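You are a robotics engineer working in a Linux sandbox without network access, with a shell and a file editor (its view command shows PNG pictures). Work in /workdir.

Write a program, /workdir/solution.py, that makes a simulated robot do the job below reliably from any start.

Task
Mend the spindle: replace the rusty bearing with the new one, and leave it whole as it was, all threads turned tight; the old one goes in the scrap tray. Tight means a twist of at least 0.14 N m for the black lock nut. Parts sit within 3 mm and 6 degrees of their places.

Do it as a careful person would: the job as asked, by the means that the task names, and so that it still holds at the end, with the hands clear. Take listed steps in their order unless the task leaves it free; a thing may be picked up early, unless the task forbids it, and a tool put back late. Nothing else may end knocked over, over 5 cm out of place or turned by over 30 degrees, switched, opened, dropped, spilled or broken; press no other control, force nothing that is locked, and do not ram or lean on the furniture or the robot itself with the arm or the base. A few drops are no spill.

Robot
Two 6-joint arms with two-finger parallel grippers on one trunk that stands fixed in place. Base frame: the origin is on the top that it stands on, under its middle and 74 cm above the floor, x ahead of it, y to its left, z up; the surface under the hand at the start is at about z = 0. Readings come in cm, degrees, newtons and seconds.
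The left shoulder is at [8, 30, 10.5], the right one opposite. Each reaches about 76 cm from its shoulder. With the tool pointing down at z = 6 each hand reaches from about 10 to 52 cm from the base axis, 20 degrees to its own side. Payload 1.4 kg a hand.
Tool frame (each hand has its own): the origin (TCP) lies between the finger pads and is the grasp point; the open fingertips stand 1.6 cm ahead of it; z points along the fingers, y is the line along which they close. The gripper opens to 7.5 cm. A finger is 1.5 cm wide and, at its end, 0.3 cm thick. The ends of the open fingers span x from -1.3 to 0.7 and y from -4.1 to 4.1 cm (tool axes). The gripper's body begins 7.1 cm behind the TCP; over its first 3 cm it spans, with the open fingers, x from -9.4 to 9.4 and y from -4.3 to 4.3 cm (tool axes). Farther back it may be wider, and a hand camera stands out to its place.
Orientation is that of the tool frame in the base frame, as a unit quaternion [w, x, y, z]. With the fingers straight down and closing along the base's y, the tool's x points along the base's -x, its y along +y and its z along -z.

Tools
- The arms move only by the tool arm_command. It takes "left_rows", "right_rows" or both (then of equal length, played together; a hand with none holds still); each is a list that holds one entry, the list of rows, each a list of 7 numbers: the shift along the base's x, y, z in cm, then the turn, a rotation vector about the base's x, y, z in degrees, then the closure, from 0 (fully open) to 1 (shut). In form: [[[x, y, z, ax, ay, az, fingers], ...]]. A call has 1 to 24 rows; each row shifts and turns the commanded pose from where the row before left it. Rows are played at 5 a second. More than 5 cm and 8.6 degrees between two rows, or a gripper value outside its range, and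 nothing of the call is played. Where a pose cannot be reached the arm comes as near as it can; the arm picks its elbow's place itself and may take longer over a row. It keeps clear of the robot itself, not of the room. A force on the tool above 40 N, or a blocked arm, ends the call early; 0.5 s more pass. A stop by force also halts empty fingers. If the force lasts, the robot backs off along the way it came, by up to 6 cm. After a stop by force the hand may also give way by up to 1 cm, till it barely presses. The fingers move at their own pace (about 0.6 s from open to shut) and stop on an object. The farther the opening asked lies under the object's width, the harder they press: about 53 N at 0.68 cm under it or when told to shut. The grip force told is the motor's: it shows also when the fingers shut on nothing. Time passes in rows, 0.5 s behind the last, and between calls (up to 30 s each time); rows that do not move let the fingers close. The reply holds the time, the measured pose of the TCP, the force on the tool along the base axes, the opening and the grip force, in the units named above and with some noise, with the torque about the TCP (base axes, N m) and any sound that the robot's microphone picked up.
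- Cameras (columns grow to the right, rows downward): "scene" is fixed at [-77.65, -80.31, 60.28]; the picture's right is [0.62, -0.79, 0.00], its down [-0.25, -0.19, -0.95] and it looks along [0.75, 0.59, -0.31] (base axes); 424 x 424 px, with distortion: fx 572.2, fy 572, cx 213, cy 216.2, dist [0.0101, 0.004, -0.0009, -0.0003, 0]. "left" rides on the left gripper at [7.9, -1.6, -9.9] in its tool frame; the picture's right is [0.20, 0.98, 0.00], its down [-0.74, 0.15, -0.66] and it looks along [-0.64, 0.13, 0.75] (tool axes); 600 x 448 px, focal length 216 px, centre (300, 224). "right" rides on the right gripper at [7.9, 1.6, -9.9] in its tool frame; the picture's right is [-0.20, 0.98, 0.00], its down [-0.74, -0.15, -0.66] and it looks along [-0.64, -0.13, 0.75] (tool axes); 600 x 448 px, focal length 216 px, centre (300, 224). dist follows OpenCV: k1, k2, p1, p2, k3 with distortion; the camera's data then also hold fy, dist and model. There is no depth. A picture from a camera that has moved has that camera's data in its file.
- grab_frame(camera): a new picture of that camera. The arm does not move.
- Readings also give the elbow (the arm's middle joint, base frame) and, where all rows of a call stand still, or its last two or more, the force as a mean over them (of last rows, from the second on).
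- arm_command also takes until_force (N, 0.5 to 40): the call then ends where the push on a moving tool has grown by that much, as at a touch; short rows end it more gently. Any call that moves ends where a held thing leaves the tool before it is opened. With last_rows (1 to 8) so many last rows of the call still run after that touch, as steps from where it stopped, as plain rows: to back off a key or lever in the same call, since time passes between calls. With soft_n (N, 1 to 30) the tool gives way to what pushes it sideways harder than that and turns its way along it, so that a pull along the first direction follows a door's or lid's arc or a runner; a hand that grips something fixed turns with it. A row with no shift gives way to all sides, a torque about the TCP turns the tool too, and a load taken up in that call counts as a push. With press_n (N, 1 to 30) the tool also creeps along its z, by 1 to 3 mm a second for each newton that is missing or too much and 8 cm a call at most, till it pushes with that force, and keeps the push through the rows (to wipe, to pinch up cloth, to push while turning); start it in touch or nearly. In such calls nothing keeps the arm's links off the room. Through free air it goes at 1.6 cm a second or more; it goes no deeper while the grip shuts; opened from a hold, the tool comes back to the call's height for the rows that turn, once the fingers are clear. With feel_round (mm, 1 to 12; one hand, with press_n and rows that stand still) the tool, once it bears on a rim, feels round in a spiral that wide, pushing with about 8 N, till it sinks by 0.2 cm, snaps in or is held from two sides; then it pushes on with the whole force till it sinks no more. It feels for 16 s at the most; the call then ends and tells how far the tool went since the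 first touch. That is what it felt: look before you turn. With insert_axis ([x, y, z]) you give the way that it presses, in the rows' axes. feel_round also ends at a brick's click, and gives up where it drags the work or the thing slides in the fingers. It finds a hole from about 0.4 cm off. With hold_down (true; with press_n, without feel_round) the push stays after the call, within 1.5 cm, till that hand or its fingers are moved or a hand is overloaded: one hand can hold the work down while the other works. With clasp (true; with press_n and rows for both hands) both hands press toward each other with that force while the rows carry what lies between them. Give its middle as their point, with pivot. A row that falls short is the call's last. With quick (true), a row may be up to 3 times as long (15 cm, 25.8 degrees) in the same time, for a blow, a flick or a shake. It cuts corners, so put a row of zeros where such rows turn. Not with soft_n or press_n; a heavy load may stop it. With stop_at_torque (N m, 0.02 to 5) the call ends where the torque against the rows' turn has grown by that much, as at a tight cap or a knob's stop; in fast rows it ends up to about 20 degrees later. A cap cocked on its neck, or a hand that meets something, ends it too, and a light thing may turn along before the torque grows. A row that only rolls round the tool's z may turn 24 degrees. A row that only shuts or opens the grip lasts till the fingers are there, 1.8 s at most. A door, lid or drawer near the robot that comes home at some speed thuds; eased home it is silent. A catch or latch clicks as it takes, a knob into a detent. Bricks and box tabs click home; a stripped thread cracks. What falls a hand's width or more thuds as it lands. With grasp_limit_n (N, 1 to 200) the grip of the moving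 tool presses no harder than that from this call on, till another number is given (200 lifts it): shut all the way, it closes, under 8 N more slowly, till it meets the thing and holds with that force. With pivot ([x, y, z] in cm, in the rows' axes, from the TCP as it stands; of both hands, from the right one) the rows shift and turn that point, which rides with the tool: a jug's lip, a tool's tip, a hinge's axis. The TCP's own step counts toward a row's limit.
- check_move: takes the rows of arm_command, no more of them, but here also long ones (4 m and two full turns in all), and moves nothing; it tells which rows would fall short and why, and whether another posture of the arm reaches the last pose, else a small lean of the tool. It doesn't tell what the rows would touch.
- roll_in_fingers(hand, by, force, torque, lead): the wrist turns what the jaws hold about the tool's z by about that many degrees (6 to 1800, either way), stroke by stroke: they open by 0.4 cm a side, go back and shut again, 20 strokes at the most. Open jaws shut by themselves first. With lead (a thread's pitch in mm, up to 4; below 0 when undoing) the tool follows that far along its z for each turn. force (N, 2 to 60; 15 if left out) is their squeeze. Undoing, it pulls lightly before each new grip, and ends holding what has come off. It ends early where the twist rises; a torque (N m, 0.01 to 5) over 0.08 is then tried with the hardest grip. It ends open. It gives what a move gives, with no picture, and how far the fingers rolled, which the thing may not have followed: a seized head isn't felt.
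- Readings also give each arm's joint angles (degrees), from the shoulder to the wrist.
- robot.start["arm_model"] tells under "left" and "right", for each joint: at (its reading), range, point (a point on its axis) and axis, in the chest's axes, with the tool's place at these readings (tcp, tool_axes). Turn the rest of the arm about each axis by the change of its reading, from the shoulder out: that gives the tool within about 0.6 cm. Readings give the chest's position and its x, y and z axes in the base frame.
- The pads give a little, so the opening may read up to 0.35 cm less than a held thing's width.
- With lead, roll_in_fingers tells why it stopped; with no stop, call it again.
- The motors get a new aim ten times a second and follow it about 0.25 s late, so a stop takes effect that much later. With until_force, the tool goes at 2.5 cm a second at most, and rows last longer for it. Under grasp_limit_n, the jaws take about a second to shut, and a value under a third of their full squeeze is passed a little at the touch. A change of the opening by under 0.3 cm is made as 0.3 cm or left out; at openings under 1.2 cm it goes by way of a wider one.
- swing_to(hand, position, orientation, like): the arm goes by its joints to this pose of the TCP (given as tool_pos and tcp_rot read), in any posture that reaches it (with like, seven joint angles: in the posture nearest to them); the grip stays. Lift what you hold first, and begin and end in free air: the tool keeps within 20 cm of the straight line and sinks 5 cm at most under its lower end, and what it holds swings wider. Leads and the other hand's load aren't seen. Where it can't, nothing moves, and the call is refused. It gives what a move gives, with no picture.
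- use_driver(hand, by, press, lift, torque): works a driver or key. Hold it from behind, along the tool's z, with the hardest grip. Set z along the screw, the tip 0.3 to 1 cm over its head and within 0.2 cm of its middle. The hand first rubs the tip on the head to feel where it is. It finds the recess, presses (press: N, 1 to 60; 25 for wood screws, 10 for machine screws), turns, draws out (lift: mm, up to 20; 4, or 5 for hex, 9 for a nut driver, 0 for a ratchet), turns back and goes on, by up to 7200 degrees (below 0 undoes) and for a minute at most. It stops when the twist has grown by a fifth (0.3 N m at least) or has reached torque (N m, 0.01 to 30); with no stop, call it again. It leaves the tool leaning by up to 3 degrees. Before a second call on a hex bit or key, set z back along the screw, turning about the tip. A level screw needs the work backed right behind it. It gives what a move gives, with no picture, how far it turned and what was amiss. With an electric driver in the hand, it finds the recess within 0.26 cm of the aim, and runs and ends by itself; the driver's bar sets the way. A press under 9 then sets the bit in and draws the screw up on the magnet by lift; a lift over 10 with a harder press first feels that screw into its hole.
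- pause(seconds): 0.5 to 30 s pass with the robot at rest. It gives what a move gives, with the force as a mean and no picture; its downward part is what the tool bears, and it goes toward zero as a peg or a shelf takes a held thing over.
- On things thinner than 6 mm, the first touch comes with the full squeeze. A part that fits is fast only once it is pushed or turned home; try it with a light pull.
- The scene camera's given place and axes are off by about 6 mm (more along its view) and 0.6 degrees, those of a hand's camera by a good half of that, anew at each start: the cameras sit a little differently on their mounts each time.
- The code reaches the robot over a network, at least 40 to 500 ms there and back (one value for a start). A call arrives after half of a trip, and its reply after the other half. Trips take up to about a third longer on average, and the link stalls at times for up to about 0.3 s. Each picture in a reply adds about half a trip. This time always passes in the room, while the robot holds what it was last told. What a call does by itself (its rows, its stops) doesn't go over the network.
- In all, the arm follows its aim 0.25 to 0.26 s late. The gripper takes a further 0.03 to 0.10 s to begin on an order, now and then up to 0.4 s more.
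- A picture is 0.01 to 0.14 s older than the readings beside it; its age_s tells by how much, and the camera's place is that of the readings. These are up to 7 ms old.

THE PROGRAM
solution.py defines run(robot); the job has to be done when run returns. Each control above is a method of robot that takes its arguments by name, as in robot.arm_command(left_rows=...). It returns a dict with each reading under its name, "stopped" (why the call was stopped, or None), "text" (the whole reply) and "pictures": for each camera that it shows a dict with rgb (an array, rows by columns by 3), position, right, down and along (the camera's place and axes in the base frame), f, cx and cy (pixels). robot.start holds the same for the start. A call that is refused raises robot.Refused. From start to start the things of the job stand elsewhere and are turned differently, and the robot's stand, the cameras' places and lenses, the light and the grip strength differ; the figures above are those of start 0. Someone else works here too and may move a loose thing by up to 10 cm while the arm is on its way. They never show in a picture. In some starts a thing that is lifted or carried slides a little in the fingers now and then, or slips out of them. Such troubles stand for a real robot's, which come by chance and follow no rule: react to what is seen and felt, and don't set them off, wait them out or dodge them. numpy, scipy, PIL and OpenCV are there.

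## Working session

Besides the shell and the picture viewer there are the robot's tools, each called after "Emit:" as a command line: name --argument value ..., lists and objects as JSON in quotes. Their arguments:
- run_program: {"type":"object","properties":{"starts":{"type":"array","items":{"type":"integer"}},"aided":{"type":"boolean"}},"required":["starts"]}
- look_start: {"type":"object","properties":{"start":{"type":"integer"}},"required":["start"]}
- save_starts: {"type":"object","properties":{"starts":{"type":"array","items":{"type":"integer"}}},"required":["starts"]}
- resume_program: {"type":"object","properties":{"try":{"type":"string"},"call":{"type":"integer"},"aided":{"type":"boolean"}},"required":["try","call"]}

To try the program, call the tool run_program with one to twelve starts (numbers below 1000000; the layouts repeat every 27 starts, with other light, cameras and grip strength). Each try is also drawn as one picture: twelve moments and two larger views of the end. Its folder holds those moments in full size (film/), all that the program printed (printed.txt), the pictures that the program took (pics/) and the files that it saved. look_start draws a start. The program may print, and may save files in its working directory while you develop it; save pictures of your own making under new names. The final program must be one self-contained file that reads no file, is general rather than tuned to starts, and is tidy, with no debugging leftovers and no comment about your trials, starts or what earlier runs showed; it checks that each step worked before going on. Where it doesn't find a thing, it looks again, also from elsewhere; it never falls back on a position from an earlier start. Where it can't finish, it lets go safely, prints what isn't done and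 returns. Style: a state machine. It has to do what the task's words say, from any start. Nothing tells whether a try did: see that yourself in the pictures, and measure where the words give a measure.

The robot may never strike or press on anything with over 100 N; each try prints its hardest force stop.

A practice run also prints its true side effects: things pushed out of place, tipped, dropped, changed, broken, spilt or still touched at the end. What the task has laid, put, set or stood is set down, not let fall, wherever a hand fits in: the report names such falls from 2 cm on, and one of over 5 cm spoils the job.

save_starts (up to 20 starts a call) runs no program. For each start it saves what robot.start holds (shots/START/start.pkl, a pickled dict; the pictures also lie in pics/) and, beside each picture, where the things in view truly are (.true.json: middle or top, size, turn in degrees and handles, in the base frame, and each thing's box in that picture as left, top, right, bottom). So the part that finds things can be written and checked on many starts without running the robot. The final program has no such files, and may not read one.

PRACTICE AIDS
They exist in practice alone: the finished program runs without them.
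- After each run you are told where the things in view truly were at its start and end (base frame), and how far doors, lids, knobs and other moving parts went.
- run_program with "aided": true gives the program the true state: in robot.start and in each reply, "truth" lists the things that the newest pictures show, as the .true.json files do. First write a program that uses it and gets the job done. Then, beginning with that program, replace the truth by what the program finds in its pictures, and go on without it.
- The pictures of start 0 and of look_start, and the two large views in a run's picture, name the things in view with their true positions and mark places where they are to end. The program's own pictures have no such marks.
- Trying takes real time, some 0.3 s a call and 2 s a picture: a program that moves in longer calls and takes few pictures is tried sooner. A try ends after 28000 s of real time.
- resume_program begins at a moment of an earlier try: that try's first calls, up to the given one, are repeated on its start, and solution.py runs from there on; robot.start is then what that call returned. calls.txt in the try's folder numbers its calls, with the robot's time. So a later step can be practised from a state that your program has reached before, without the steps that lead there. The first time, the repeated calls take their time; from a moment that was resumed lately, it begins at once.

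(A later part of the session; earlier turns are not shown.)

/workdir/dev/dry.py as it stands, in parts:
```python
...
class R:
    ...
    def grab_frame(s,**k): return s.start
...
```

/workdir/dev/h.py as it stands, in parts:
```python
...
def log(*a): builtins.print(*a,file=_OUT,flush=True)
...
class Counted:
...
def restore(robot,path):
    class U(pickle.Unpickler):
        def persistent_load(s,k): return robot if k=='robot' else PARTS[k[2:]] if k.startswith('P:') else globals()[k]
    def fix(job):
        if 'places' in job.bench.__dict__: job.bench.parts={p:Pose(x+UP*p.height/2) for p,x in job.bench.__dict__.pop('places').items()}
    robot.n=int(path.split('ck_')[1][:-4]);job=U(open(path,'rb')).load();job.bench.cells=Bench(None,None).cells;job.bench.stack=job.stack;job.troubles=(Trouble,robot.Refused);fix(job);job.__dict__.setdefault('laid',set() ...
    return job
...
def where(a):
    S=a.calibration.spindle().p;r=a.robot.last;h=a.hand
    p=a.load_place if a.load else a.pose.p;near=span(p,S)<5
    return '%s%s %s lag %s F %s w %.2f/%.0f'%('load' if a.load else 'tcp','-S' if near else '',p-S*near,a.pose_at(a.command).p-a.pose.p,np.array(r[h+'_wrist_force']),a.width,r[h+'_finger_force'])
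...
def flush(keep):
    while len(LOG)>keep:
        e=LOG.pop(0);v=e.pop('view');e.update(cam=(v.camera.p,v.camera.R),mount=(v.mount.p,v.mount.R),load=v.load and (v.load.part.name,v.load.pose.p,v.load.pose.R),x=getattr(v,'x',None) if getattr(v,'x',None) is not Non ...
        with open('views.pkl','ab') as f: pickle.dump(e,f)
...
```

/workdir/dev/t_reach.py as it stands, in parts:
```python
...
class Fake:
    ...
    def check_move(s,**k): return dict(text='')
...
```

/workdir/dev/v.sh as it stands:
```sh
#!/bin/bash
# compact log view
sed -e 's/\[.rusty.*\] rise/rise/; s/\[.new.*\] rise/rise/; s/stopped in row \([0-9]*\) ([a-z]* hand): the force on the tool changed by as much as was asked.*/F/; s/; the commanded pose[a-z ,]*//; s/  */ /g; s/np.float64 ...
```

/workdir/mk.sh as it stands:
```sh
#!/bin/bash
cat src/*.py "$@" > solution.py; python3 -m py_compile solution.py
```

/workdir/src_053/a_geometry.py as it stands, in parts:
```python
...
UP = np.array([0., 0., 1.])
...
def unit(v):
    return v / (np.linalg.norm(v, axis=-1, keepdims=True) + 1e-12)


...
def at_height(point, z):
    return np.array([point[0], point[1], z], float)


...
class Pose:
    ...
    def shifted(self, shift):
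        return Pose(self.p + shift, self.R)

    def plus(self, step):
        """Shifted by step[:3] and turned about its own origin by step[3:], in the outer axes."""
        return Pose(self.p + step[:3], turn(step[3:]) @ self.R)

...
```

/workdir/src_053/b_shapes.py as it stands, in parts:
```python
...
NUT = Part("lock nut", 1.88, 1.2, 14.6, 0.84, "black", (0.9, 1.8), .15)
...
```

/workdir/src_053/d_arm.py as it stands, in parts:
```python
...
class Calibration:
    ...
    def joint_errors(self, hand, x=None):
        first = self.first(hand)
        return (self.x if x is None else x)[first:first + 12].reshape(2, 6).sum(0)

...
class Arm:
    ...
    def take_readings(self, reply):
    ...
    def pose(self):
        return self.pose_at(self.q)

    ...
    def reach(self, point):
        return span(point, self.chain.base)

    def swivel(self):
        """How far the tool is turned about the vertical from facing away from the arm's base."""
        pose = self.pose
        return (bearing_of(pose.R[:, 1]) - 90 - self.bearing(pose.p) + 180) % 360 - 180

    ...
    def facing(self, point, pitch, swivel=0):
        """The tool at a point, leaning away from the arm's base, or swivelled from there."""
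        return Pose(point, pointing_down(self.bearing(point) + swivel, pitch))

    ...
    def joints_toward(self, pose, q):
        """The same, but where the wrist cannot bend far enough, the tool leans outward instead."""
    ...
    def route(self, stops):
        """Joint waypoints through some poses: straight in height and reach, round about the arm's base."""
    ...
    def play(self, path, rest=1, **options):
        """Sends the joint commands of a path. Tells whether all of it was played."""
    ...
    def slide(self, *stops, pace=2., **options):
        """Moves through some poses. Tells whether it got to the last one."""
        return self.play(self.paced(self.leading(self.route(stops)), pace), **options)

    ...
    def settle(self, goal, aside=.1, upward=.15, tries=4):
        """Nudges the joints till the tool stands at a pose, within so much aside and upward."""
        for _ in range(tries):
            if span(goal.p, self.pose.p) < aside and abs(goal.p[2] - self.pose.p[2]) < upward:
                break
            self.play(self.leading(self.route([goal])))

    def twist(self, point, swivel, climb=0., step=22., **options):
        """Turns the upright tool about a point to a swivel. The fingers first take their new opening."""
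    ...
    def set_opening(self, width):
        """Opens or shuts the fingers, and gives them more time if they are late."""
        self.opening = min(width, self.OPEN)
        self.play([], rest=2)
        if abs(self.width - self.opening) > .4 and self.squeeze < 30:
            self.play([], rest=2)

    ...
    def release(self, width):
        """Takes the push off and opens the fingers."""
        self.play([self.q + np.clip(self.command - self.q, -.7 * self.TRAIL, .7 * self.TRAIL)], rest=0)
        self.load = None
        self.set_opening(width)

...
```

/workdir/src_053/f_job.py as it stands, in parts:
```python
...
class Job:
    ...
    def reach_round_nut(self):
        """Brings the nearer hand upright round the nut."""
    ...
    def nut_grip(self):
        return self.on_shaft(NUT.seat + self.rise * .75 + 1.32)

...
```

Emit:
resume_program --try "053_start139" --call 101 --aided true

```text
start 139: the program ran to its end; ended at 349 s after 27 calls; force stops 0; side effects: none; picture: runs/055_start139/film.png
truly, at the start (base frame, cm): new bearing middle [23.3, 3.6, 0.7], turned -91.0 degrees; steel spacer sleeve middle [14.0, -10.0, 9.3], turned -90.0 degrees; red bearing middle [14.0, -10.0, 10.6], turned -90.0 degrees; black flinger ring middle [14.0, -10.0, 11.7], turned -90.0 degrees; toothed pulley middle [14.0, -10.0, 12.9], turned -90.0 degrees; brass thrust collar middle [14.0, -10.0, 14.1], turned -90.0 degrees; black lock nut middle [14.0, -10.0, 15.2], turned -90.0 degrees; rusty bearing middle [14.0, -10.0, 7.9], turned -90.0 degrees; scrap top [21.0, -40.0, 0.4], turned -90.0 degrees; oil can middle [47.0, 35.0, 9.3], turned -90.0 degrees; scrap tray middle [21.0, -40.0, 1.5], turned -90.0 degrees; leaflet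 middle [42.8, -10.8, 13.3], turned -81.0 degrees; yellow-marked valve body middle [34.5, -58.0, 2.5], turned -90.0 degrees
truly, at the end (base frame, cm): new bearing middle [23.3, 3.6, 0.7], turned -91.0 degrees; steel spacer sleeve middle [14.0, -10.0, 9.3], turned -90.0 degrees; red bearing middle [14.0, -10.0, 10.6], turned -90.0 degrees; black flinger ring middle [14.0, -10.0, 11.7], turned -90.0 degrees; toothed pulley middle [14.0, -10.0, 12.9], turned -90.0 degrees; brass thrust collar middle [14.0, -10.0, 14.1], turned -90.0 degrees; black lock nut middle [14.0, -10.0, 16.1], turned 169.0 degrees; rusty bearing middle [14.0, -10.0, 7.9], turned -90.0 degrees; scrap top [21.0, -40.0, 0.4], turned -90.0 degrees; leaflet middle [42.8, -10.8, 13.3], turned -81.0 degrees; oil can middle [47.0, 35.0, 9.3], turned -90.0 degrees; scrap tray middle [21.0, -40.0, 1.5], turned -90.0 degrees
unscrew: the fingers missed the nut
unscrew: the fingers missed the nut
unscrew: the fingers missed the nut
```

```bash
cd /workdir && dev/v.sh runs/055_start139/log.txt | sed 's/ cpu.*//' | cut -c1-400 | head -60
```

```text
== unscrew call 101 t 293.3 left rise 0.90 load None
frame keys ['stopped', 'text', 'taken', 'truth', 'pictures']
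 spindle 104 True sup 0.72/688 [-0.01 0.06 0.07 -0.26 0.01 -0.28] S [14.65 -9.77 1.5]
 settle 105 1 miss [-0.09 -0.03 -0.04]
 slide 106 True 15 miss [0.13 0.03 0.09] tcp-S [0.13 0.03 16.69] lag [0.16 -0.11 -0.] F [-0.7 -2.4 -1.8] w 5.76/0
 spindle 107 True sup 0.78/678 [0.01 0.13 -0.07 0.14 -0.03 0.02] S [14.63 -9.77 1.46]
 shaft 107 lock nut [0. 0. 15.45] rate 0.69 true [14. -10. 15.5] tilt 0
 twist True 108 swivel -110 [53.64 -13.33 107.73 87.17 88.37 99.67] 5.76 0.0 
 settle 108 0 miss [0.03 -0.06 -0.03]
 STOP 109 stopped in row 8 (right hand): the held thing left the tool[]
 twist False 109 swivel -25 [60.74 -2.06 97.52 83.91 89.81 23.4] 3.26 0.5 t: 311.5
left_tool_pos: [24.45, 28.67, 22.16]
left_tcp_rot: [0.201, 0.031, 0.979, -0.021]
left_wrist_force: [0.4, -0.6, -1.2]
left_ft_torque: [0.04, -0.07, -0.02]
left_gripper_width: 7.49
left_finger_force: 0.1
left_joint angles: [2.4, -25.5, 0.0, 101.8, 80.4, 87.8, -0.8]
left_elbow: [-3.3, 30.42, 34.31]
right_tool_pos: [15.31, -9.73, 16.48]
right_tcp_rot: [0.003, -0.32, 0.947, 0.005]
right_wrist_force: [0.6, 0.7, -0.3]
right_ft_torque: [-0.03, -0.11, -0.09]
right_gripper_width: 3.26
right_finger_force: 0.5
right_joint angles: [60.8, -2.1, 0.0, 97.5, 84.0, 89.9, 23.4]
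right_elbow: [6.5, -29.09, 36.9]
right joints allow a turn about the tool's z of: [100.0, -150.0]
chest position: [0.01, -0.01, 10.51]
chest axes: [[1.0, 0.0, 0.0], [0.0, 1.0, 0.0], [0.0, 0.0, 1.0]]
stopped in row 8 (right hand): the held thing left the tool
 stroke 85 False rise 0.89 tcp-S [0.87 0.66 16.57] lag [0. 0. 0.] F [0.6 0.7 -0.3] w 3.26/0 Tz -0.09
 twist True 110 swivel -110 [53.79 -13.61 107.94 86.9 88.28 99.93] 5.25 0.0 
 settle 110 0 miss [-0.05 -0.03 -0.05]
 STOP 111 stopped in row 8 (right hand): the held thing left the tool[]
 twist False 111 swivel -32 [59.74 -2.18 97.84 83.69 90.97 29.72] 3.1 0.1 t: 316.7
left_tool_pos: [24.45, 28.67, 22.14]
left_tcp_rot: [0.201, 0.032, 0.979, -0.02]
left_wrist_force: [-0.2, -0.6, 0.2]
left_ft_torque: [0.03, -0.01, -0.04]
left_gripper_width: 7.49
left_finger_force: 0.0
left_joint angles: [2.4, -25.5, 0.0, 101.9, 80.4, 87.9, -0.9]
left_elbow: [-3.3, 30.42, 34.31]
right_tool_pos: [15.67, -9.69, 16.35]
right_tcp_rot: [0.01, -0.259, 0.966, -0.002]
right_wrist_force: [-0.5, -0.3, -0.4]
right_ft_torque: [0.01, -0.04, 0.01]
right_gripper_width: 3.1
right_finger_force: 0.1
right_joint angles: [59.7, -2.2, 0.0, 97.8, 83.7, 91.0, 29.7]
right_elbow: [6.5, -29.22, 36.9]
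right joints allow a turn about the tool's z of: [90.0, -160.0]
chest position: [0.01, -0.01, 10.51]
chest axes: [[1.0, 0.0, 0.0], [0.0, 1.0, 0.0], [0.0, 0.0, 1.0]]
stopped in row 8 (right hand): the held thing left the tool
 spans lock nut 3.1
!!! unscrew: the fingers missed the nut
== recover call 111 t 316.7 right rise 0.89 load None
 slide 113 True 25 miss [0.08 0.06 -0.04] tcp-S [1.29 0.72 19.26] lag [0.06 0.22 0.42] F [-0.3 0.6 -1.3] w 5.28/0
```

```bash
cd /workdir && cat > dev/x7.py <<'E'
def run(robot):
    robot=Counted(robot)
    try:
        G['job']=job=restore(robot,'/workdir/runs/054_start139/ck_42.pkl');robot.n=101
        for a in (job.left,job.right): a.take_readings(robot.start);a.command=a.q.copy();a.opening=a.width
        job.arm=job.left;job.rise=.9
        a=job.reach_round_nut()
        def tr():
            f=robot.grab_frame(camera='right')
            return [t for t in f['truth'] if 'nut' in t['name']]
        log(tr())
        a.twist(job.nut_grip(),-60);a.settle(a.facing(job.nut_grip(),0,-60),.1,.2)
        a.set_opening(2*NUT.radius-1.1);log('grip',where(a))
        for goal in list(range(-56,-20,4))+list(range(-24,-100,-4)):
            a.play([a.joints_toward(a.facing(job.nut_grip(),0,goal),a.q)])
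            log(goal,'%.1f'%a.swivel(),a.torque,where(a),[(t['centre'],t.get('turn'),t.get('yaw'),t['tilt']) for t in tr()] if goal%16==0 else '')
        a.release(6)
        log(tr())
    except Exception: log(traceback.format_exc());raise
    finally:
        flush(0);log('END call',robot.n,'t',robot.last['t'])
E
./mk.sh dev/h.py dev/x7.py
```

```text
(no output)
```

Emit:
resume_program --try "053_start139" --call 101 --aided true

```text
start 139: the program ran to its end; ended at 357 s after 48 calls; force stops 0; side effects: none; picture: runs/056_start139/film.png
truly, at the start (base frame, cm): new bearing middle [23.3, 3.6, 0.7], turned -91.0 degrees; steel spacer sleeve middle [14.0, -10.0, 9.3], turned -90.0 degrees; red bearing middle [14.0, -10.0, 10.6], turned -90.0 degrees; black flinger ring middle [14.0, -10.0, 11.7], turned -90.0 degrees; toothed pulley middle [14.0, -10.0, 12.9], turned -90.0 degrees; brass thrust collar middle [14.0, -10.0, 14.1], turned -90.0 degrees; black lock nut middle [14.0, -10.0, 15.2], turned -90.0 degrees; rusty bearing middle [14.0, -10.0, 7.9], turned -90.0 degrees; scrap top [21.0, -40.0, 0.4], turned -90.0 degrees; oil can middle [47.0, 35.0, 9.3], turned -90.0 degrees; scrap tray middle [21.0, -40.0, 1.5], turned -90.0 degrees; leaflet middle [42.8, -10.8, 13.3], turned -81.0 degrees; yellow-marked valve body middle [34.5, -58.0, 2.5], turned -90.0 degrees
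truly, at the end (base frame, cm): new bearing middle [23.3, 3.6, 0.7], turned -91.0 degrees; steel spacer sleeve middle [14.0, -10.0, 9.3], turned -90.0 degrees; red bearing middle [14.0, -10.0, 10.6], turned -90.0 degrees; black flinger ring middle [14.0, -10.0, 11.7], turned -90.0 degrees; toothed pulley middle [14.0, -10.0, 12.9], turned -90.0 degrees; brass thrust collar middle [14.0, -10.0, 14.1], turned -90.0 degrees; black lock nut middle [14.0, -10.0, 16.0], turned 105.0 degrees; rusty bearing middle [14.0, -10.0, 7.9], turned -90.0 degrees; scrap top [21.0, -40.0, 0.4], turned -90.0 degrees; oil can middle [47.0, 35.0, 9.3], turned -90.0 degrees; leaflet middle [42.8, -10.8, 13.3], turned -81.0 degrees; scrap tray middle [21.0, -40.0, 1.5], turned -90.0 degrees
```

```bash
cd /workdir && dev/v.sh runs/056_start139/log.txt | sed 's/ cpu.*//' | cut -c1-400 | head -60
```

```text
frame keys ['stopped', 'text', 'taken', 'truth', 'pictures']
 spindle 104 True sup 0.74/688 [-0.02 0.09 0.07 -0.23 -0.07 -0.34] S [14.63 -9.77 1.46]
 settle 105 1 miss [-0.11 0. -0.03]
 slide 106 True 15 miss [0.1 -0.08 -0.13] tcp-S [0.1 -0.08 16.47] lag [-0.09 -0.25 -0.16] F [1. 2.4 2.2] w 5.76/0
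 spindle 107 True sup 0.75/678 [0.04 0.12 -0.04 -0.02 -0.04 -0.05] S [14.6 -9.81 1.43]
 shaft 107 lock nut [-0.08 -0.08 15.6] rate 0.70 true [14. -10. 15.5] tilt 0
[{'name': 'black lock nut', 'centre': [14.0, -10.0, 16.1], 'size': [3.8, 3.8, 1.2], 'yaw': 167.0, 'tilt': 0, 'foot_top_z': [15.5, 16.7]}]
 settle 110 1 miss [0.02 -0.06 -0.05]
grip tcp-S [0.04 -0.16 16.55] lag [0.1 -0.07 -0.] F [1.2 3.9 1.4] w 3.58/49
-56 -58.1 -0.33 tcp-S [-0.08 -0.12 16.54] lag [0.08 0.12 0.05] F [-2.1 -2.6 -0.7] w 3.58/48 
-52 -57.5 -0.77 tcp-S [-0.1 -0.1 16.56] lag [0.09 0.1 0.04] F [-0.3 -2.7 0.3] w 3.58/49 
-48 -54.2 -0.9 tcp-S [-0.08 -0.1 16.57] lag [0.07 0.09 0.03] F [-0.8 -4.2 -0.6] w 3.62/51 [([14.0, -10.0, 16.1], None, 169.0, 0)]
-44 -49.6 -0.75 tcp-S [-0.13 -0.11 16.58] lag [0.12 0.11 0.02] F [-1.7 -3.7 1.] w 3.65/52 
-40 -44.7 -0.59 tcp-S [-0.12 -0.11 16.57] lag [0.12 0.11 0.03] F [-0.7 -2.6 0.] w 3.68/53 
-36 -39.0 -0.34 tcp-S [-0.07 -0.08 16.57] lag [0.07 0.08 0.03] F [-2.3 -2.9 0.2] w 3.65/51 
-32 -33.6 -0.09 tcp-S [-0.08 -0.09 16.57] lag [0.08 0.08 0.02] F [-2.2 -2.2 0.6] w 3.58/48 [([14.0, -10.0, 16.1], None, 169.0, 0)]
-28 -31.7 -0.42 tcp-S [-0.07 -0.06 16.58] lag [0.07 0.06 0.01] F [-1. -2.6 0.6] w 3.58/47 
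-24 -29.1 -0.69 tcp-S [-0. -0.05 16.56] lag [0. 0.05 0.04] F [-0.9 -4.5 0.] w 3.58/47 
-24 -29.1 -0.73 tcp-S [-0. -0.04 16.56] lag [0. 0.04 0.03] F [-0.2 -3.1 0.3] w 3.58/48 
-28 -29.3 -0.21 tcp-S [0.01 -0.04 16.56] lag [-0.01 0.04 0.03] F [0. -1.1 -0.1] w 3.58/48 
-32 -30.6 0.09 tcp-S [0.07 -0.05 16.57] lag [-0.07 0.05 0.03] F [1.2 0.7 0.2] w 3.58/48 [([14.0, -10.0, 16.1], None, 168.0, 0)]
-36 -34.3 0.1 tcp-S [0.05 -0.06 16.56] lag [-0.05 0.06 0.03] F [1. 1.6 0.5] w 3.58/47 
-40 -38.1 0.11 tcp-S [0.06 -0.07 16.56] lag [-0.06 0.07 0.03] F [1.5 1.1 1.2] w 3.58/47 
-44 -42.4 0.07 tcp-S [0.1 -0.08 16.56] lag [-0.1 0.08 0.04] F [2. 3.6 3.4] w 3.58/47 
-48 -46.4 0.1 tcp-S [0.08 -0.1 16.55] lag [-0.09 0.1 0.04] F [2.1 2.8 1.7] w 3.58/47 [([14.0, -10.0, 16.1], None, 153.0, 0)]
-52 -50.6 0.1 tcp-S [0.09 -0.13 16.54] lag [-0.09 0.12 0.05] F [1.5 2.6 1.9] w 3.58/47 
-56 -54.5 0.11 tcp-S [0.08 -0.12 16.54] lag [-0.08 0.12 0.05] F [2.6 2.6 2.6] w 3.58/47 
-60 -58.6 0.1 tcp-S [0.07 -0.15 16.53] lag [-0.07 0.15 0.06] F [2.4 1.5 3.] w 3.58/47 
-64 -62.4 0.13 tcp-S [0.07 -0.17 16.53] lag [-0.07 0.17 0.06] F [2.6 1.8 1.5] w 3.58/47 [([14.0, -10.0, 16.1], None, 137.0, 0)]
-68 -66.6 0.13 tcp-S [0.06 -0.19 16.54] lag [-0.07 0.19 0.06] F [2.2 2.7 1.4] w 3.58/47 
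-72 -70.2 0.09 tcp-S [0.04 -0.19 16.53] lag [-0.04 0.19 0.07] F [0.4 1.1 0.8] w 3.58/47 
-76 -74.0 0.12 tcp-S [0.1 -0.22 16.52] lag [-0.1 0.21 0.07] F [1.9 1.5 0.8] w 3.58/47 
-80 -78.0 0.1 tcp-S [0.05 -0.22 16.53] lag [-0.05 0.22 0.07] F [2.6 0.4 0.7] w 3.58/48 [([14.0, -10.0, 16.1], None, 121.0, 0)]
-84 -82.1 0.08 tcp-S [0.06 -0.24 16.52] lag [-0.06 0.24 0.07] F [1.2 -0.4 1.4] w 3.58/48 
-88 -86.5 0.08 tcp-S [0.06 -0.26 16.52] lag [-0.06 0.26 0.08] F [2.2 1.5 1.1] w 3.58/47 
-92 -90.4 0.11 tcp-S [0.09 -0.28 16.49] lag [-0.09 0.28 0.1] F [0.7 2.6 2.] w 3.58/47 
-96 -94.4 0.15 tcp-S [0.07 -0.29 16.49] lag [-0.07 0.29 0.1] F [1.3 2.4 2.6] w 3.58/47 [([14.0, -10.0, 16.0], None, 105.0, 0)]
 release tcp-S [0.07 -0.29 16.49] lag [-0.07 0.29 0.1] F [1.3 2.4 2.6] w 3.58/47 lag6 1.0 Tz 0.15
[{'name': 'black lock nut', 'centre': [14.0, -10.0, 16.0], 'size': [3.8, 3.8, 1.2], 'yaw': 105.0, 'tilt': 0, 'foot_top_z': [15.4, 16.6]}]
END call 149 t 355.9
```

```bash
cd /workdir && cat > dev/x7.py <<'E'
def run(robot):
    robot=Counted(robot)
    try:
        G['job']=job=restore(robot,'/workdir/runs/054_start139/ck_42.pkl');robot.n=101
        for a in (job.left,job.right): a.take_readings(robot.start);a.command=a.q.copy();a.opening=a.width
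        job.arm=job.left;job.rise=.9
        a=job.reach_round_nut()
        def tr():
            f=robot.grab_frame(camera='right')
            return [(t['centre'],t['yaw']) for t in f['truth'] if 'nut' in t['name']]
        log(tr())
        a.twist(job.nut_grip(),60);a.settle(a.facing(job.nut_grip(),0,60),.1,.2)
        a.set_opening(2*NUT.radius-.6);log('grip',where(a))
        for depth in (20,45,90,170):
            a.twist(job.nut_grip(),60-depth,step=8);log('in',depth,'%.1f'%a.swivel(),a.torque,tr())
            r=a.twist(job.nut_grip(),100,step=5,stop_at_torque=.2);log('out',r,'%.1f'%a.swivel(),a.torque,where(a),tr())
            if r: break
        a.release(6)
        log(tr())
    except Exception: log(traceback.format_exc());raise
    finally:
        flush(0);log('END call',robot.n,'t',robot.last['t'])
E
./mk.sh dev/h.py dev/x7.py
```

```text
(no output)
```

Emit:
resume_program --try "053_start139" --call 101 --aided true

```text
start 139: the program ran to its end; ended at 323 s after 16 calls; force stops 0; side effects: none; picture: runs/057_start139/film.png
truly, at the start (base frame, cm): new bearing middle [23.3, 3.6, 0.7], turned -91.0 degrees; steel spacer sleeve middle [14.0, -10.0, 9.3], turned -90.0 degrees; red bearing middle [14.0, -10.0, 10.6], turned -90.0 degrees; black flinger ring middle [14.0, -10.0, 11.7], turned -90.0 degrees; toothed pulley middle [14.0, -10.0, 12.9], turned -90.0 degrees; brass thrust collar middle [14.0, -10.0, 14.1], turned -90.0 degrees; black lock nut middle [14.0, -10.0, 15.2], turned -90.0 degrees; rusty bearing middle [14.0, -10.0, 7.9], turned -90.0 degrees; scrap top [21.0, -40.0, 0.4], turned -90.0 degrees; oil can middle [47.0, 35.0, 9.3], turned -90.0 degrees; scrap tray middle [21.0, -40.0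, 1.5], turned -90.0 degrees; leaflet middle [42.8, -10.8, 13.3], turned -81.0 degrees; yellow-marked valve body middle [34.5, -58.0, 2.5], turned -90.0 degrees
truly, at the end (base frame, cm): new bearing middle [23.3, 3.6, 0.7], turned -91.0 degrees; steel spacer sleeve middle [14.0, -10.0, 9.3], turned -90.0 degrees; red bearing middle [14.0, -10.0, 10.6], turned -90.0 degrees; black flinger ring middle [14.0, -10.0, 11.7], turned -90.0 degrees; toothed pulley middle [14.0, -10.0, 12.9], turned -90.0 degrees; brass thrust collar middle [14.0, -10.0, 14.1], turned -90.0 degrees; black lock nut middle [14.0, -10.0, 16.1], turned -151.0 degrees; rusty bearing middle [14.0, -10.0, 7.9], turned -90.0 degrees; scrap top [21.0, -40.0, 0.4], turned -90.0 degrees; oil can middle [47.0, 35.0, 9.3], turned -90.0 degrees; leaflet middle [42.8, -10.8, 13.3], turned -81.0 degrees; scrap tray middle [21.0, -40.0, 1.5], turned -90.0 degrees
```

```bash
cd /workdir && dev/v.sh runs/057_start139/log.txt | sed 's/ cpu.*//' | cut -c1-300 | tail -n +7
```

```text
[([14.0, -10.0, 16.1], 167.0)]
 settle 109 0 miss [-0.05 0.03 -0.03]
grip tcp-S [-0.13 -0.08 16.47] lag [-0.22 -0.3 0.04] F [2.1 2. 1.1] w 3.62/31
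in 20 40.1 0.09 [([14.0, -10.0, 16.1], 150.0)]
out True 99.9 -0.01 tcp-S [-0.18 -0.1 16.48] lag [0.13 -0.34 0.05] F [0.8 1.8 1.1] w 3.58/30 [([14.0, -10.0, 16.1], -151.0)]
 release tcp-S [-0.18 -0.1 16.48] lag [0.13 -0.34 0.05] F [0.8 1.8 1.1] w 3.58/30 lag6 -0.4 Tz -0.01
[([14.0, -10.0, 16.1], -151.0)]
END call 117 t 322.0
```

```bash
cd /workdir && ls runs/054_start133/ck_2* && cat > dev/x8.py <<'E'
import re
def run(robot):
    robot=Counted(robot)
    try:
        G['job']=job=restore(robot,'/workdir/runs/054_start133/ck_217.pkl');robot.n=215
        a=job.right;a.take_readings(robot.start);a.command=a.q.copy();a.opening=a.width
        log(a.pose.p,a.q,a.swivel(),a.reach(a.pose.p),a.width,a.calibration.joint_errors('right'))
        P=a.pose;out=unit(at_height(P.p-a.chain.base,0));across=np.cross(UP,out)
        def chk(name,poses,opening=None,joints=False):
            o=a.opening
            if opening: a.opening=opening
            path=a.route(poses);rows=a.rows(path[:24],split=False);a.opening=o
            t=robot.check_move(right_rows=[rows])['text'];log(name,len(rows),t[:420].replace('\n',' | '))
        for z in (.3,1,2,3,4.5,7,10): chk('up %g'%z,[P.shifted(z*UP)])
        chk('up narrow',[P.shifted(4.5*UP)],3.)
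        for o in (.5,1,2): chk('up out %g'%o,[P.shifted(4.5*UP+o*out)])
        for d in (-10,-5,5,10): chk('up pitch %g'%d,[P.plus(np.r_[0,0,4.5,d*across])])
        for d in (-20,20): chk('up swivel %g'%d,[P.plus(np.r_[0,0,4.5,d*UP])])
        chk('in 1',[P.shifted(-out)]);chk('in 2',[P.shifted(-2*out)]);chk('down',[P.shifted(-UP)])
        for i in (0,.5,1,1.5,2):
          for z in (0,1.5,3,4.5,6,8,10,13):
            rows=a.rows([a.route([P.shifted(z*UP+i*out)])[-1]],split=False)
            t=robot.check_move(right_rows=[rows])['text'];log('pt',i,z,re.findall(r'short by [^)]*',t)[:1])
    except Exception: log(traceback.format_exc());raise
    finally:
        flush(0);log('END call',robot.n,'t',robot.last['t'])
E
./mk.sh dev/h.py dev/x8.py
```

```text
runs/054_start133/ck_203.pkl
runs/054_start133/ck_217.pkl
runs/054_start133/ck_220.pkl
runs/054_start133/ck_223.pkl
runs/054_start133/ck_226.pkl
runs/054_start133/ck_229.pkl
runs/054_start133/ck_232.pkl
runs/054_start133/ck_24.pkl
```

Emit:
resume_program --try "054_start133" --call 215 --aided true

```text
start 133: the program ran to its end; ended at 439 s after 60 calls; force stops 0; side effects: none; picture: runs/058_start133/film.png
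truly, at the start (base frame, cm): new bearing middle [16.1, 23.9, 0.7], turned 75.0 degrees; steel spacer sleeve middle [14.0, 5.0, 9.3], turned -90.0 degrees; red bearing middle [14.0, 5.0, 10.6], turned -90.0 degrees; black flinger ring middle [14.0, 5.0, 11.7], turned -90.0 degrees; toothed pulley middle [14.0, 5.0, 12.9], turned -90.0 degrees; brass thrust collar middle [14.0, 5.0, 14.1], turned -90.0 degrees; black lock nut middle [14.0, 5.0, 15.2], turned -90.0 degrees; rusty bearing middle [14.0, 5.0, 7.9], turned -90.0 degrees; yellow-marked valve body middle [34.5, -43.0, 2.5], turned -90.0 degrees; leaflet middle [41.6, 14.6, 13.3], turned -99.0 degrees; scrap tray middle [21.0, -25.0, 1.5], turned -90.0 degrees; oil can middle [47.0, 50.0, 9.3], turned -90.0 degrees
truly, at the end (base frame, cm): new bearing middle [16.1, 23.9, 0.7], turned 75.0 degrees; brass thrust collar middle [25.1, 17.0, 0.4], turned -54.0 degrees; rusty bearing middle [20.9, -25.2, 1.1], turned -169.0 degrees; scrap top [21.0, -25.0, 0.4], turned -90.0 degrees; scrap tray middle [21.0, -25.0, 1.5], turned -90.0 degrees; yellow-marked valve body middle [34.5, -43.0, 2.5], turned -90.0 degrees; leaflet middle [41.6, 14.6, 13.3], turned -99.0 degrees; oil can middle [47.0, 50.0, 9.3], turned -90.0 degrees
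```

```bash
cd /workdir && cat runs/058_start133/log.txt | cut -c1-440; dev/v.sh runs/054_start133/log.txt | sed -n '185,198p' | cut -c1-200
```

```text
[ 19.51 -25.87   1.91] [ 26.09 -43.66 155.2   43.27 103.24  25.96] -20.79727899621909 14.12016784043333 5.62 [-2.7  -1.07  1.59  1.82 -1.62 -1.29]
up 0.3 1 every row is in reach
up 1 1 right hand would fall short: row 1 (row 1: the arm would meet the robot's body; short by 0.8 cm and 0.0 degrees; no clear posture reaches the last pose from here; it does with the tool turned by [-13.0, 1.0, -7.0] degrees about the base axes)
up 2 2 right hand would fall short: row 1, 2 (row 1: the arm would meet the robot's body; short by 0.8 cm and 0.0 degrees; no clear posture reaches the last pose from here; it does with the tool turned by [-13.0, 1.0, -7.0] degrees about the base axes)
up 3 3 right hand would fall short: row 1, 2, 3 (row 1: the arm would meet the robot's body; short by 0.8 cm and 0.0 degrees; another posture of the arm reaches the last pose)
up 4.5 4 right hand would fall short: row 1, 2, 3, 4 (row 1: the arm would meet the robot's body; short by 0.9 cm and 0.0 degrees; another posture of the arm reaches the last pose)
up 7 5 right hand would fall short: row 1, 2, 3, 4, 5 (row 1: the arm would meet the robot's body; short by 1.2 cm and 0.0 degrees; another posture of the arm reaches the last pose)
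up 10 7 right hand would fall short: row 1, 2, 3, 4, 5, 6, 7 (row 1: the arm would meet the robot's body; short by 1.2 cm and 0.0 degrees; another posture of the arm reaches the last pose)
up narrow 4 right hand would fall short: row 1, 2, 3, 4 (row 1: the arm would meet the robot's body; short by 0.9 cm and 0.0 degrees; another posture of the arm reaches the last pose)
up out 0.5 4 right hand would fall short: row 1 (row 1: the arm would meet the robot's body; short by 0.9 cm and 0.0 degrees; another posture of the arm reaches the last pose)
up out 1 4 every row is in reach
up out 2 4 every row is in reach
up pitch -10 4 right hand would fall short: row 1, 2, 3, 4 (row 1: the arm would meet the robot's body; short by 1.1 cm and 2.0 degrees; no clear posture reaches the last pose from here; it does with the tool turned by [-12.0, 1.0, -9.0] degrees about the base axes)
up pitch -5 4 right hand would fall short: row 1, 2, 3, 4 (row 1: the arm would meet the robot's body; short by 1.0 cm and 1.0 degrees; another posture of the arm reaches the last pose)
up pitch 5 4 every row is in reach
up pitch 10 4 every row is in reach
up swivel -20 4 every row is in reach
up swivel 20 4 right hand would fall short: row 1, 2, 3, 4 (row 1: the arm would meet the robot's body; short by 1.1 cm and 5.0 degrees; no clear posture reaches the last pose from here; it does with the tool turned by [-25.0, -8.0, -14.0] degrees about the base axes)
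in 1 1 right hand would fall short: row 1 (row 1: the arm would meet the robot's body; short by 0.9 cm and 0.0 degrees; no clear posture reaches the last pose from here; it does with the tool turned by [-13.0, 1.0, -7.0] degrees about the base axes)
in 2 2 right hand would fall short: row 1, 2 (row 1: the arm would meet the robot's body; short by 0.9 cm and 0.0 degrees; no clear posture reaches the last pose from here; it does with the tool turned by [-13.0, 1.0, -7.0] degrees about the base axes)
down 1 every row is in reach
pt 0 0 []
pt 0 1.5 ['short by 1.3 cm and 0.0 degrees; no clear posture reaches the last pose from here; it does with the tool turned by [-13.0, 1.0, -7.0] degrees about the base axes']
pt 0 3 ['short by 2.8 cm and 0.0 degrees; another posture of the arm reaches the last pose']
pt 0 4.5 ['short by 4.3 cm and 0.0 degrees; another posture of the arm reaches the last pose']
pt 0 6 ['short by 5.8 cm and 0.0 degrees; another posture of the arm reaches the last pose']
pt 0 8 ['short by 7.8 cm and 0.0 degrees; another posture of the arm reaches the last pose']
pt 0 10 ['short by 9.9 cm and 0.0 degrees; another posture of the arm reaches the last pose']
pt 0 13 ['short by 12.8 cm and 0.0 degrees; another posture of the arm reaches the last pose']
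pt 0.5 0 []
pt 0.5 1.5 []
pt 0.5 3 ['short by 2.7 cm and 0.0 degrees; another posture of the arm reaches the last pose']
pt 0.5 4.5 ['short by 4.3 cm and 0.0 degrees; another posture of the arm reaches the last pose']
pt 0.5 6 ['short by 5.8 cm and 0.0 degrees; another posture of the arm reaches the last pose']
pt 0.5 8 ['short by 7.8 cm and 0.0 degrees; another posture of the arm reaches the last pose']
pt 0.5 10 ['short by 9.7 cm and 0.0 degrees; another posture of the arm reaches the last pose']
pt 0.5 13 ['short by 12.8 cm and 0.0 degrees; another posture of the arm reaches the last pose']
pt 1 0 []
pt 1 1.5 []
pt 1 3 []
pt 1 4.5 []
pt 1 6 ['short by 5.7 cm and 0.0 degrees; another posture of the arm reaches the last pose']
pt 1 8 ['short by 7.7 cm and 0.0 degrees; another posture of the arm reaches the last pose']
pt 1 10 ['short by 9.8 cm and 0.0 degrees; another posture of the arm reaches the last pose']
pt 1 13 ['short by 12.8 cm and 0.0 degrees; another posture of the arm reaches the last pose']
pt 1.5 0 []
pt 1.5 1.5 []
pt 1.5 3 []
pt 1.5 4.5 []
pt 1.5 6 []
pt 1.5 8 ['short by 7.7 cm and 0.0 degrees; another posture of the arm reaches the last pose']
pt 1.5 10 ['short by 9.7 cm and 0.0 degrees; another posture of the arm reaches the last pose']
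pt 1.5 13 ['short by 12.8 cm and 0.0 degrees; another posture of the arm reaches the last pose']
pt 2 0 []
pt 2 1.5 []
pt 2 3 []
pt 2 4.5 []
pt 2 6 []
pt 2 8 []
pt 2 10 []
pt 2 13 ['short by 12.7 cm and 0.0 degrees; another posture of the arm reaches the last pose']
END call 275 t 432.9
== take_off call 194 t 392.6 left rise 0.00 load None cpu 44
 spindle 197 True sup 0.63/470 [0.02 0. -0.15 -0.26 0. -0.06] S [14.81 4.55 -1.97]
 shaft 197 rusty bearing [0. 0. 7.25] rate 0.64 true [14. 5. 7.2] tilt 0
 slide 198 True 15 miss [0.01 0.15 -0.02] tcp-S [-0.12 -0.36 11.27] lag [-0.16 -0.06 0.16] F [0.8 3.2 2.3] w 6.20/0
 spindle 199 True sup 0.57/460 [0.03 -0.05 -0.16 -0.21 -0.06 0.09] S [14.81 4.56 -1.95]
 settle 199 0 miss [0.02 0.08 0.2]
 slide 200 True 12 miss [0.02 -0.05 0.02] tcp-S [-0.11 -0.55 9.4] lag [-0.06 -0.02 0.19] F [1.5 3.9 1.2] w 6.20/0
 settle 200 0 miss [0.02 -0.05 0.02]
 grip rusty bearing dw -0.18 [0.16 0. 1.59] pitch 25.0
 slide 202 True 16 miss [0.05 -0. -0.46] load-S [0.04 -0.02 16.64] lag [-0.08 0.01 0.46] F [-0.4 -3.6 -4.9] w 4.52/48
 held 203 True rate 0.61 sup 0.62/178 [0.02 -0.04 0.08 0.81] p [0.11 -0.04 1.53] pitch 25.8 load-S [0.08 -0.02 16.72] lag [-0.08 0.01 0.46] F [-0.4 -3.6 -4.9] w 4.52/48 true [14. 4.9 16.6] tilt 1
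== scrap call 203 t 414.2 right [] rise 0.00 load rusty bearing cpu 45
 plan (array([0. , 0. , 0.4]), (-20.0)) call 205
 held 207 True rate 0.66 sup 0.60/177 [-0. 0. -0. 0.22] p [0.11 -0.03 1.53] pitch 26.0 load [20.41 -25.69 9.54] lag [0.18 -0.08 0.08] F [1.1 2.1 2.] w 4.52/47 true [20.9 -24.8 10.1] tilt 1
```

```bash
cd /workdir && cat > dev/x8.py <<'E'
import re
def run(robot):
    robot=Counted(robot)
    try:
        G['job']=job=restore(robot,'/workdir/runs/054_start133/ck_217.pkl');robot.n=215
        a=job.right;a.take_readings(robot.start);a.command=a.q.copy();a.opening=5.62
        def chk(name,poses):
            path=a.route(poses);rows=a.rows(path[:24],split=False)
            t=robot.check_move(right_rows=[rows])['text'];log(name,len(rows),t[:120].replace('\n',' | '))
        def tests():
            log(a.pose.p,a.q,a.swivel(),a.reach(a.pose.p),a.width)
            P=a.pose;out=unit(at_height(P.p-a.chain.base,0))
            for z in (4.5,9): chk('up %g'%z,[P.shifted(z*UP)])
            for o in (.5,1,1.5,2,3): chk('in %g'%o,[P.shifted(-o*out)])
            for o in (.5,1,1.5,2,3): chk('up in %g'%o,[P.shifted(4.5*UP-o*out)])
        for w in (5.62,7.5,5.,4.7):
            a.set_opening(w);tests()
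        a.set_opening(3.7);tests()
        a.slide(a.pose.shifted(4.5*UP));tests()
        a.slide(a.pose.shifted(4.5*UP));tests()
    except Exception: log(traceback.format_exc());raise
    finally:
        flush(0);log('END call',robot.n,'t',robot.last['t'])
E
./mk.sh dev/h.py dev/x8.py
```

```text
(no output)
```

Emit:
resume_program --try "054_start133" --call 215 --aided true

```text
start 133: the program ran to its end; ended at 450 s after 91 calls; force stops 0; side effects: sp worn is still touched; picture: runs/059_start133/film.png
truly, at the start (base frame, cm): new bearing middle [16.1, 23.9, 0.7], turned 75.0 degrees; steel spacer sleeve middle [14.0, 5.0, 9.3], turned -90.0 degrees; red bearing middle [14.0, 5.0, 10.6], turned -90.0 degrees; black flinger ring middle [14.0, 5.0, 11.7], turned -90.0 degrees; toothed pulley middle [14.0, 5.0, 12.9], turned -90.0 degrees; brass thrust collar middle [14.0, 5.0, 14.1], turned -90.0 degrees; black lock nut middle [14.0, 5.0, 15.2], turned -90.0 degrees; rusty bearing middle [14.0, 5.0, 7.9], turned -90.0 degrees; yellow-marked valve body middle [34.5, -43.0, 2.5], turned -90.0 degrees; leaflet middle [41.6, 14.6, 13.3], turned -99.0 degrees; scrap tray middle [21.0, -25.0, 1.5], turned -90.0 degrees; oil can middle [47.0, 50.0, 9.3], turned -90.0 degrees
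truly, at the end (base frame, cm): new bearing middle [16.1, 23.9, 0.7], turned 75.0 degrees; red bearing middle [29.4, 47.6, 0.6], turned 14.0 degrees; black flinger ring middle [14.9, 52.7, 0.5], turned 45.0 degrees; toothed pulley middle [22.0, 49.0, 0.8], turned 26.0 degrees; brass thrust collar middle [25.1, 17.0, 0.4], turned -54.0 degrees; black lock nut middle [25.5, 42.2, 0.6], turned -95.0 degrees; rusty bearing middle [20.8, -25.3, 1.1], turned -168.0 degrees; scrap top [21.0, -25.0, 0.4], turned -90.0 degrees; scrap tray middle [21.0, -25.0, 1.5], turned -90.0 degrees; yellow-marked valve body middle [34.5, -43.0, 2.5], turned -90.0 degrees; leaflet middle [41.6, 14.6, 13.3], turned -99.0 degrees; oil can middle [47.0, 50.0, 9.3], turned -90.0 degrees
```

```bash
cd /workdir && cat runs/059_start133/log.txt | sed 's/right hand would fall short: //; s/the arm would meet the robot.s body/BODY/; s/every row is in reach/ok/' | cut -c1-100
```

```text
[ 19.51 -25.87   1.91] [ 26.09 -43.66 155.2   43.27 103.24  25.96] -20.797278418461843 14.1201665726
up 4.5 4 row 1, 2, 3, 4 (row 1: BODY; short by 0.9 cm and 0.0 degrees
up 9 7 row 1, 2, 3, 4, 5, 6, 7 (row 1: BODY; short by 1.1 cm and 0.
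in 0.5 1 row 1 (row 1: BODY; short by 0.4 cm and 0.0 degrees; no clea
in 1 1 row 1 (row 1: BODY; short by 0.9 cm and 0.0 degrees; no clea
in 1.5 1 row 1 (row 1: BODY; short by 1.4 cm and 0.0 degrees; no clea
in 2 2 row 1, 2 (row 1: BODY; short by 0.9 cm and 0.0 degrees; no c
in 3 2 row 1, 2 (row 1: BODY; short by 1.4 cm and 0.0 degrees; no c
up in 0.5 4 row 1, 2, 3, 4 (row 1: BODY; short by 1.0 cm and 0.0 degrees
up in 1 4 row 1, 2, 3, 4 (row 1: BODY; short by 1.0 cm and 0.0 degrees
up in 1.5 4 row 1, 2, 3, 4 (row 1: BODY; short by 1.1 cm and 0.0 degrees
up in 2 4 row 1, 2, 3, 4 (row 1: BODY; short by 1.1 cm and 0.0 degrees
up in 3 4 row 1, 2, 3, 4 (row 1: BODY; short by 1.3 cm and 0.0 degrees
[ 19.42 -25.94   1.85] [ 26.09 -43.54 155.24  43.42 103.34  25.97] -20.686497329189194 14.0184598823
up 4.5 4 row 1, 2, 3, 4 (row 1: BODY; short by 1.0 cm and 0.0 degrees
up 9 7 row 1, 2, 3, 4, 5, 6, 7 (row 1: BODY; short by 1.1 cm and 0.
in 0.5 1 row 1 (row 1: BODY; short by 0.5 cm and 0.0 degrees; no clea
in 1 1 row 1 (row 1: BODY; short by 1.0 cm and 0.0 degrees; no clea
in 1.5 1 row 1 (row 1: BODY; short by 1.5 cm and 0.0 degrees; no clea
in 2 2 row 1, 2 (row 1: BODY; short by 1.0 cm and 0.0 degrees; no c
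in 3 2 row 1, 2 (row 1: BODY; short by 1.5 cm and 0.0 degrees; no c
up in 0.5 4 row 1, 2, 3, 4 (row 1: BODY; short by 1.0 cm and 0.0 degrees
up in 1 4 row 1, 2, 3, 4 (row 1: BODY; short by 1.0 cm and 0.0 degrees
up in 1.5 4 row 1, 2, 3, 4 (row 1: BODY; short by 1.1 cm and 0.0 degrees
up in 2 4 row 1, 2, 3, 4 (row 1: BODY; short by 1.1 cm and 0.0 degrees
up in 3 4 row 1, 2, 3, 4 (row 1: BODY; short by 1.3 cm and 0.0 degrees
[ 19.45 -25.96   1.88] [ 25.82 -43.73 155.25  43.42 103.19  25.83] -20.644293229346886 14.0404868803
up 4.5 4 row 1, 2, 3, 4 (row 1: BODY; short by 1.0 cm and 0.0 degrees
up 9 7 row 1, 2, 3, 4, 5, 6, 7 (row 1: BODY; short by 1.1 cm and 0.
in 0.5 1 row 1 (row 1: BODY; short by 0.5 cm and 0.0 degrees; no clea
in 1 1 row 1 (row 1: BODY; short by 1.0 cm and 0.0 degrees; no clea
in 1.5 1 row 1 (row 1: BODY; short by 1.5 cm and 0.0 degrees; no clea
in 2 2 row 1, 2 (row 1: BODY; short by 1.0 cm and 0.0 degrees; no c
in 3 2 row 1, 2 (row 1: BODY; short by 1.5 cm and 0.0 degrees; no c
up in 0.5 4 row 1, 2, 3, 4 (row 1: BODY; short by 1.0 cm and 0.0 degrees
up in 1 4 row 1, 2, 3, 4 (row 1: BODY; short by 1.0 cm and 0.0 degrees
up in 1.5 4 row 1, 2, 3, 4 (row 1: BODY; short by 1.1 cm and 0.0 degrees
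up in 2 4 row 1, 2, 3, 4 (row 1: BODY; short by 1.1 cm and 0.0 degrees
up in 3 4 row 1, 2, 3, 4 (row 1: BODY; short by 1.3 cm and 0.0 degrees
[ 19.43 -25.93   1.89] [ 26.18 -43.64 155.21  43.47 103.42  26.04] -20.700455568238425 14.0325778459
up 4.5 4 row 1, 2, 3, 4 (row 1: BODY; short by 1.0 cm and 0.0 degrees
up 9 7 row 1, 2, 3, 4, 5, 6, 7 (row 1: BODY; short by 1.1 cm and 0.
in 0.5 1 row 1 (row 1: BODY; short by 0.5 cm and 0.0 degrees; no clea
in 1 1 row 1 (row 1: BODY; short by 1.0 cm and 0.0 degrees; no clea
in 1.5 1 row 1 (row 1: BODY; short by 1.5 cm and 0.0 degrees; no clea
in 2 2 row 1, 2 (row 1: BODY; short by 1.0 cm and 0.0 degrees; no c
in 3 2 row 1, 2 (row 1: BODY; short by 1.5 cm and 0.0 degrees; no c
up in 0.5 4 row 1, 2, 3, 4 (row 1: BODY; short by 1.0 cm and 0.0 degrees
up in 1 4 row 1, 2, 3, 4 (row 1: BODY; short by 1.0 cm and 0.0 degrees
up in 1.5 4 row 1, 2, 3, 4 (row 1: BODY; short by 1.1 cm and 0.0 degrees
up in 2 4 row 1, 2, 3, 4 (row 1: BODY; short by 1.1 cm and 0.0 degrees
up in 3 4 row 1, 2, 3, 4 (row 1: BODY; short by 1.3 cm and 0.0 degrees
[ 19.44 -25.95   1.88] [ 25.88 -43.74 155.25  43.44 103.22  25.89] -20.690036341667792 14.0341685171
up 4.5 4 row 1, 2, 3, 4 (row 1: BODY; short by 1.0 cm and 0.0 degrees
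up 9 7 row 1, 2, 3, 4, 5, 6, 7 (row 1: BODY; short by 1.1 cm and 0.
in 0.5 1 row 1 (row 1: BODY; short by 0.5 cm and 0.0 degrees; no clea
in 1 1 row 1 (row 1: BODY; short by 1.0 cm and 0.0 degrees; no clea
in 1.5 1 row 1 (row 1: BODY; short by 1.5 cm and 0.0 degrees; no clea
in 2 2 row 1, 2 (row 1: BODY; short by 1.0 cm and 0.0 degrees; no c
in 3 2 row 1, 2 (row 1: BODY; short by 1.5 cm and 0.0 degrees; no c
up in 0.5 4 row 1, 2, 3, 4 (row 1: BODY; short by 1.0 cm and 0.0 degrees
up in 1 4 row 1, 2, 3, 4 (row 1: BODY; short by 1.0 cm and 0.0 degrees
up in 1.5 4 row 1, 2, 3, 4 (row 1: BODY; short by 1.1 cm and 0.0 degrees
up in 2 4 row 1, 2, 3, 4 (row 1: BODY; short by 1.1 cm and 0.0 degrees
up in 3 4 row 1, 2, 3, 4 (row 1: BODY; short by 1.3 cm and 0.0 degrees
      STOP 281 None ["right hand out of reach, approached as far as the arm can: row 2 (row 2: BODY;
   slide 281 False None miss [-0.   -0.01 -4.49] tcp [ 19.44 -25.96   1.89] lag [0. 0. 0.] F [ 0.4  
[ 19.44 -25.96   1.89] [ 25.84 -43.77 155.23  43.47 103.2   25.85] -20.656419632108197 14.0313391227
up 4.5 4 row 1, 2, 3, 4 (row 1: BODY; short by 1.2 cm and 0.0 degrees
up 9 7 row 1, 2, 3, 4, 5, 6, 7 (row 1: BODY; short by 1.3 cm and 0.
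in 0.5 1 row 1 (row 1: BODY; short by 0.5 cm and 0.0 degrees; no clea
in 1 1 row 1 (row 1: BODY; short by 1.0 cm and 0.0 degrees; no clea
in 1.5 1 row 1 (row 1: BODY; short by 1.5 cm and 0.0 degrees; no clea
in 2 2 row 1, 2 (row 1: BODY; short by 1.0 cm and 0.0 degrees; no c
in 3 2 row 1, 2 (row 1: BODY; short by 1.5 cm and 0.0 degrees; no c
up in 0.5 4 row 1, 2, 3, 4 (row 1: BODY; short by 1.2 cm and 0.0 degrees
up in 1 4 row 1, 2, 3, 4 (row 1: BODY; short by 1.2 cm and 0.0 degrees
up in 1.5 4 row 1, 2, 3, 4 (row 1: BODY; short by 1.2 cm and 0.0 degrees
up in 2 4 row 1, 2, 3, 4 (row 1: BODY; short by 1.3 cm and 0.0 degrees
up in 3 4 row 1, 2, 3, 4 (row 1: BODY; short by 1.4 cm and 0.0 degrees
      STOP 294 None ["right hand out of reach, approached as far as the arm can: row 1 (row 1: BODY;
   slide 294 False None miss [-0.08 -0.01 -4.48] tcp [ 19.36 -25.97   1.92] lag [0. 0. 0.] F [ 0.4  
[ 19.36 -25.97   1.92] [ 25.97 -43.69 155.1   43.8  103.24  25.88] -20.62879814251471 13.95056352501
up 4.5 4 row 1, 2, 3, 4 (row 1: BODY; short by 1.2 cm and 0.0 degrees
up 9 7 row 1, 2, 3, 4, 5, 6, 7 (row 1: BODY; short by 1.3 cm and 0.
in 0.5 1 row 1 (row 1: BODY; short by 0.5 cm and 0.0 degrees; no clea
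in 1 1 row 1 (row 1: BODY; short by 1.0 cm and 0.0 degrees; no clea
in 1.5 1 row 1 (row 1: BODY; short by 1.5 cm and 0.0 degrees; no clea
in 2 2 row 1, 2 (row 1: BODY; short by 1.0 cm and 0.0 degrees; no c
in 3 2 row 1, 2 (row 1: BODY; short by 1.5 cm and 0.0 degrees; no c
up in 0.5 4 row 1, 2, 3, 4 (row 1: BODY; short by 1.2 cm and 0.0 degrees
up in 1 4 row 1, 2, 3, 4 (row 1: BODY; short by 1.2 cm and 0.0 degrees
up in 1.5 4 row 1, 2, 3, 4 (row 1: BODY; short by 1.2 cm and 0.0 degrees
up in 2 4 row 1, 2, 3, 4 (row 1: BODY; short by 1.3 cm and 0.0 degrees
up in 3 4 row 1, 2, 3, 4 (row 1: BODY; short by 1.4 cm and 0.0 degrees
END call 306 t 448.5
```

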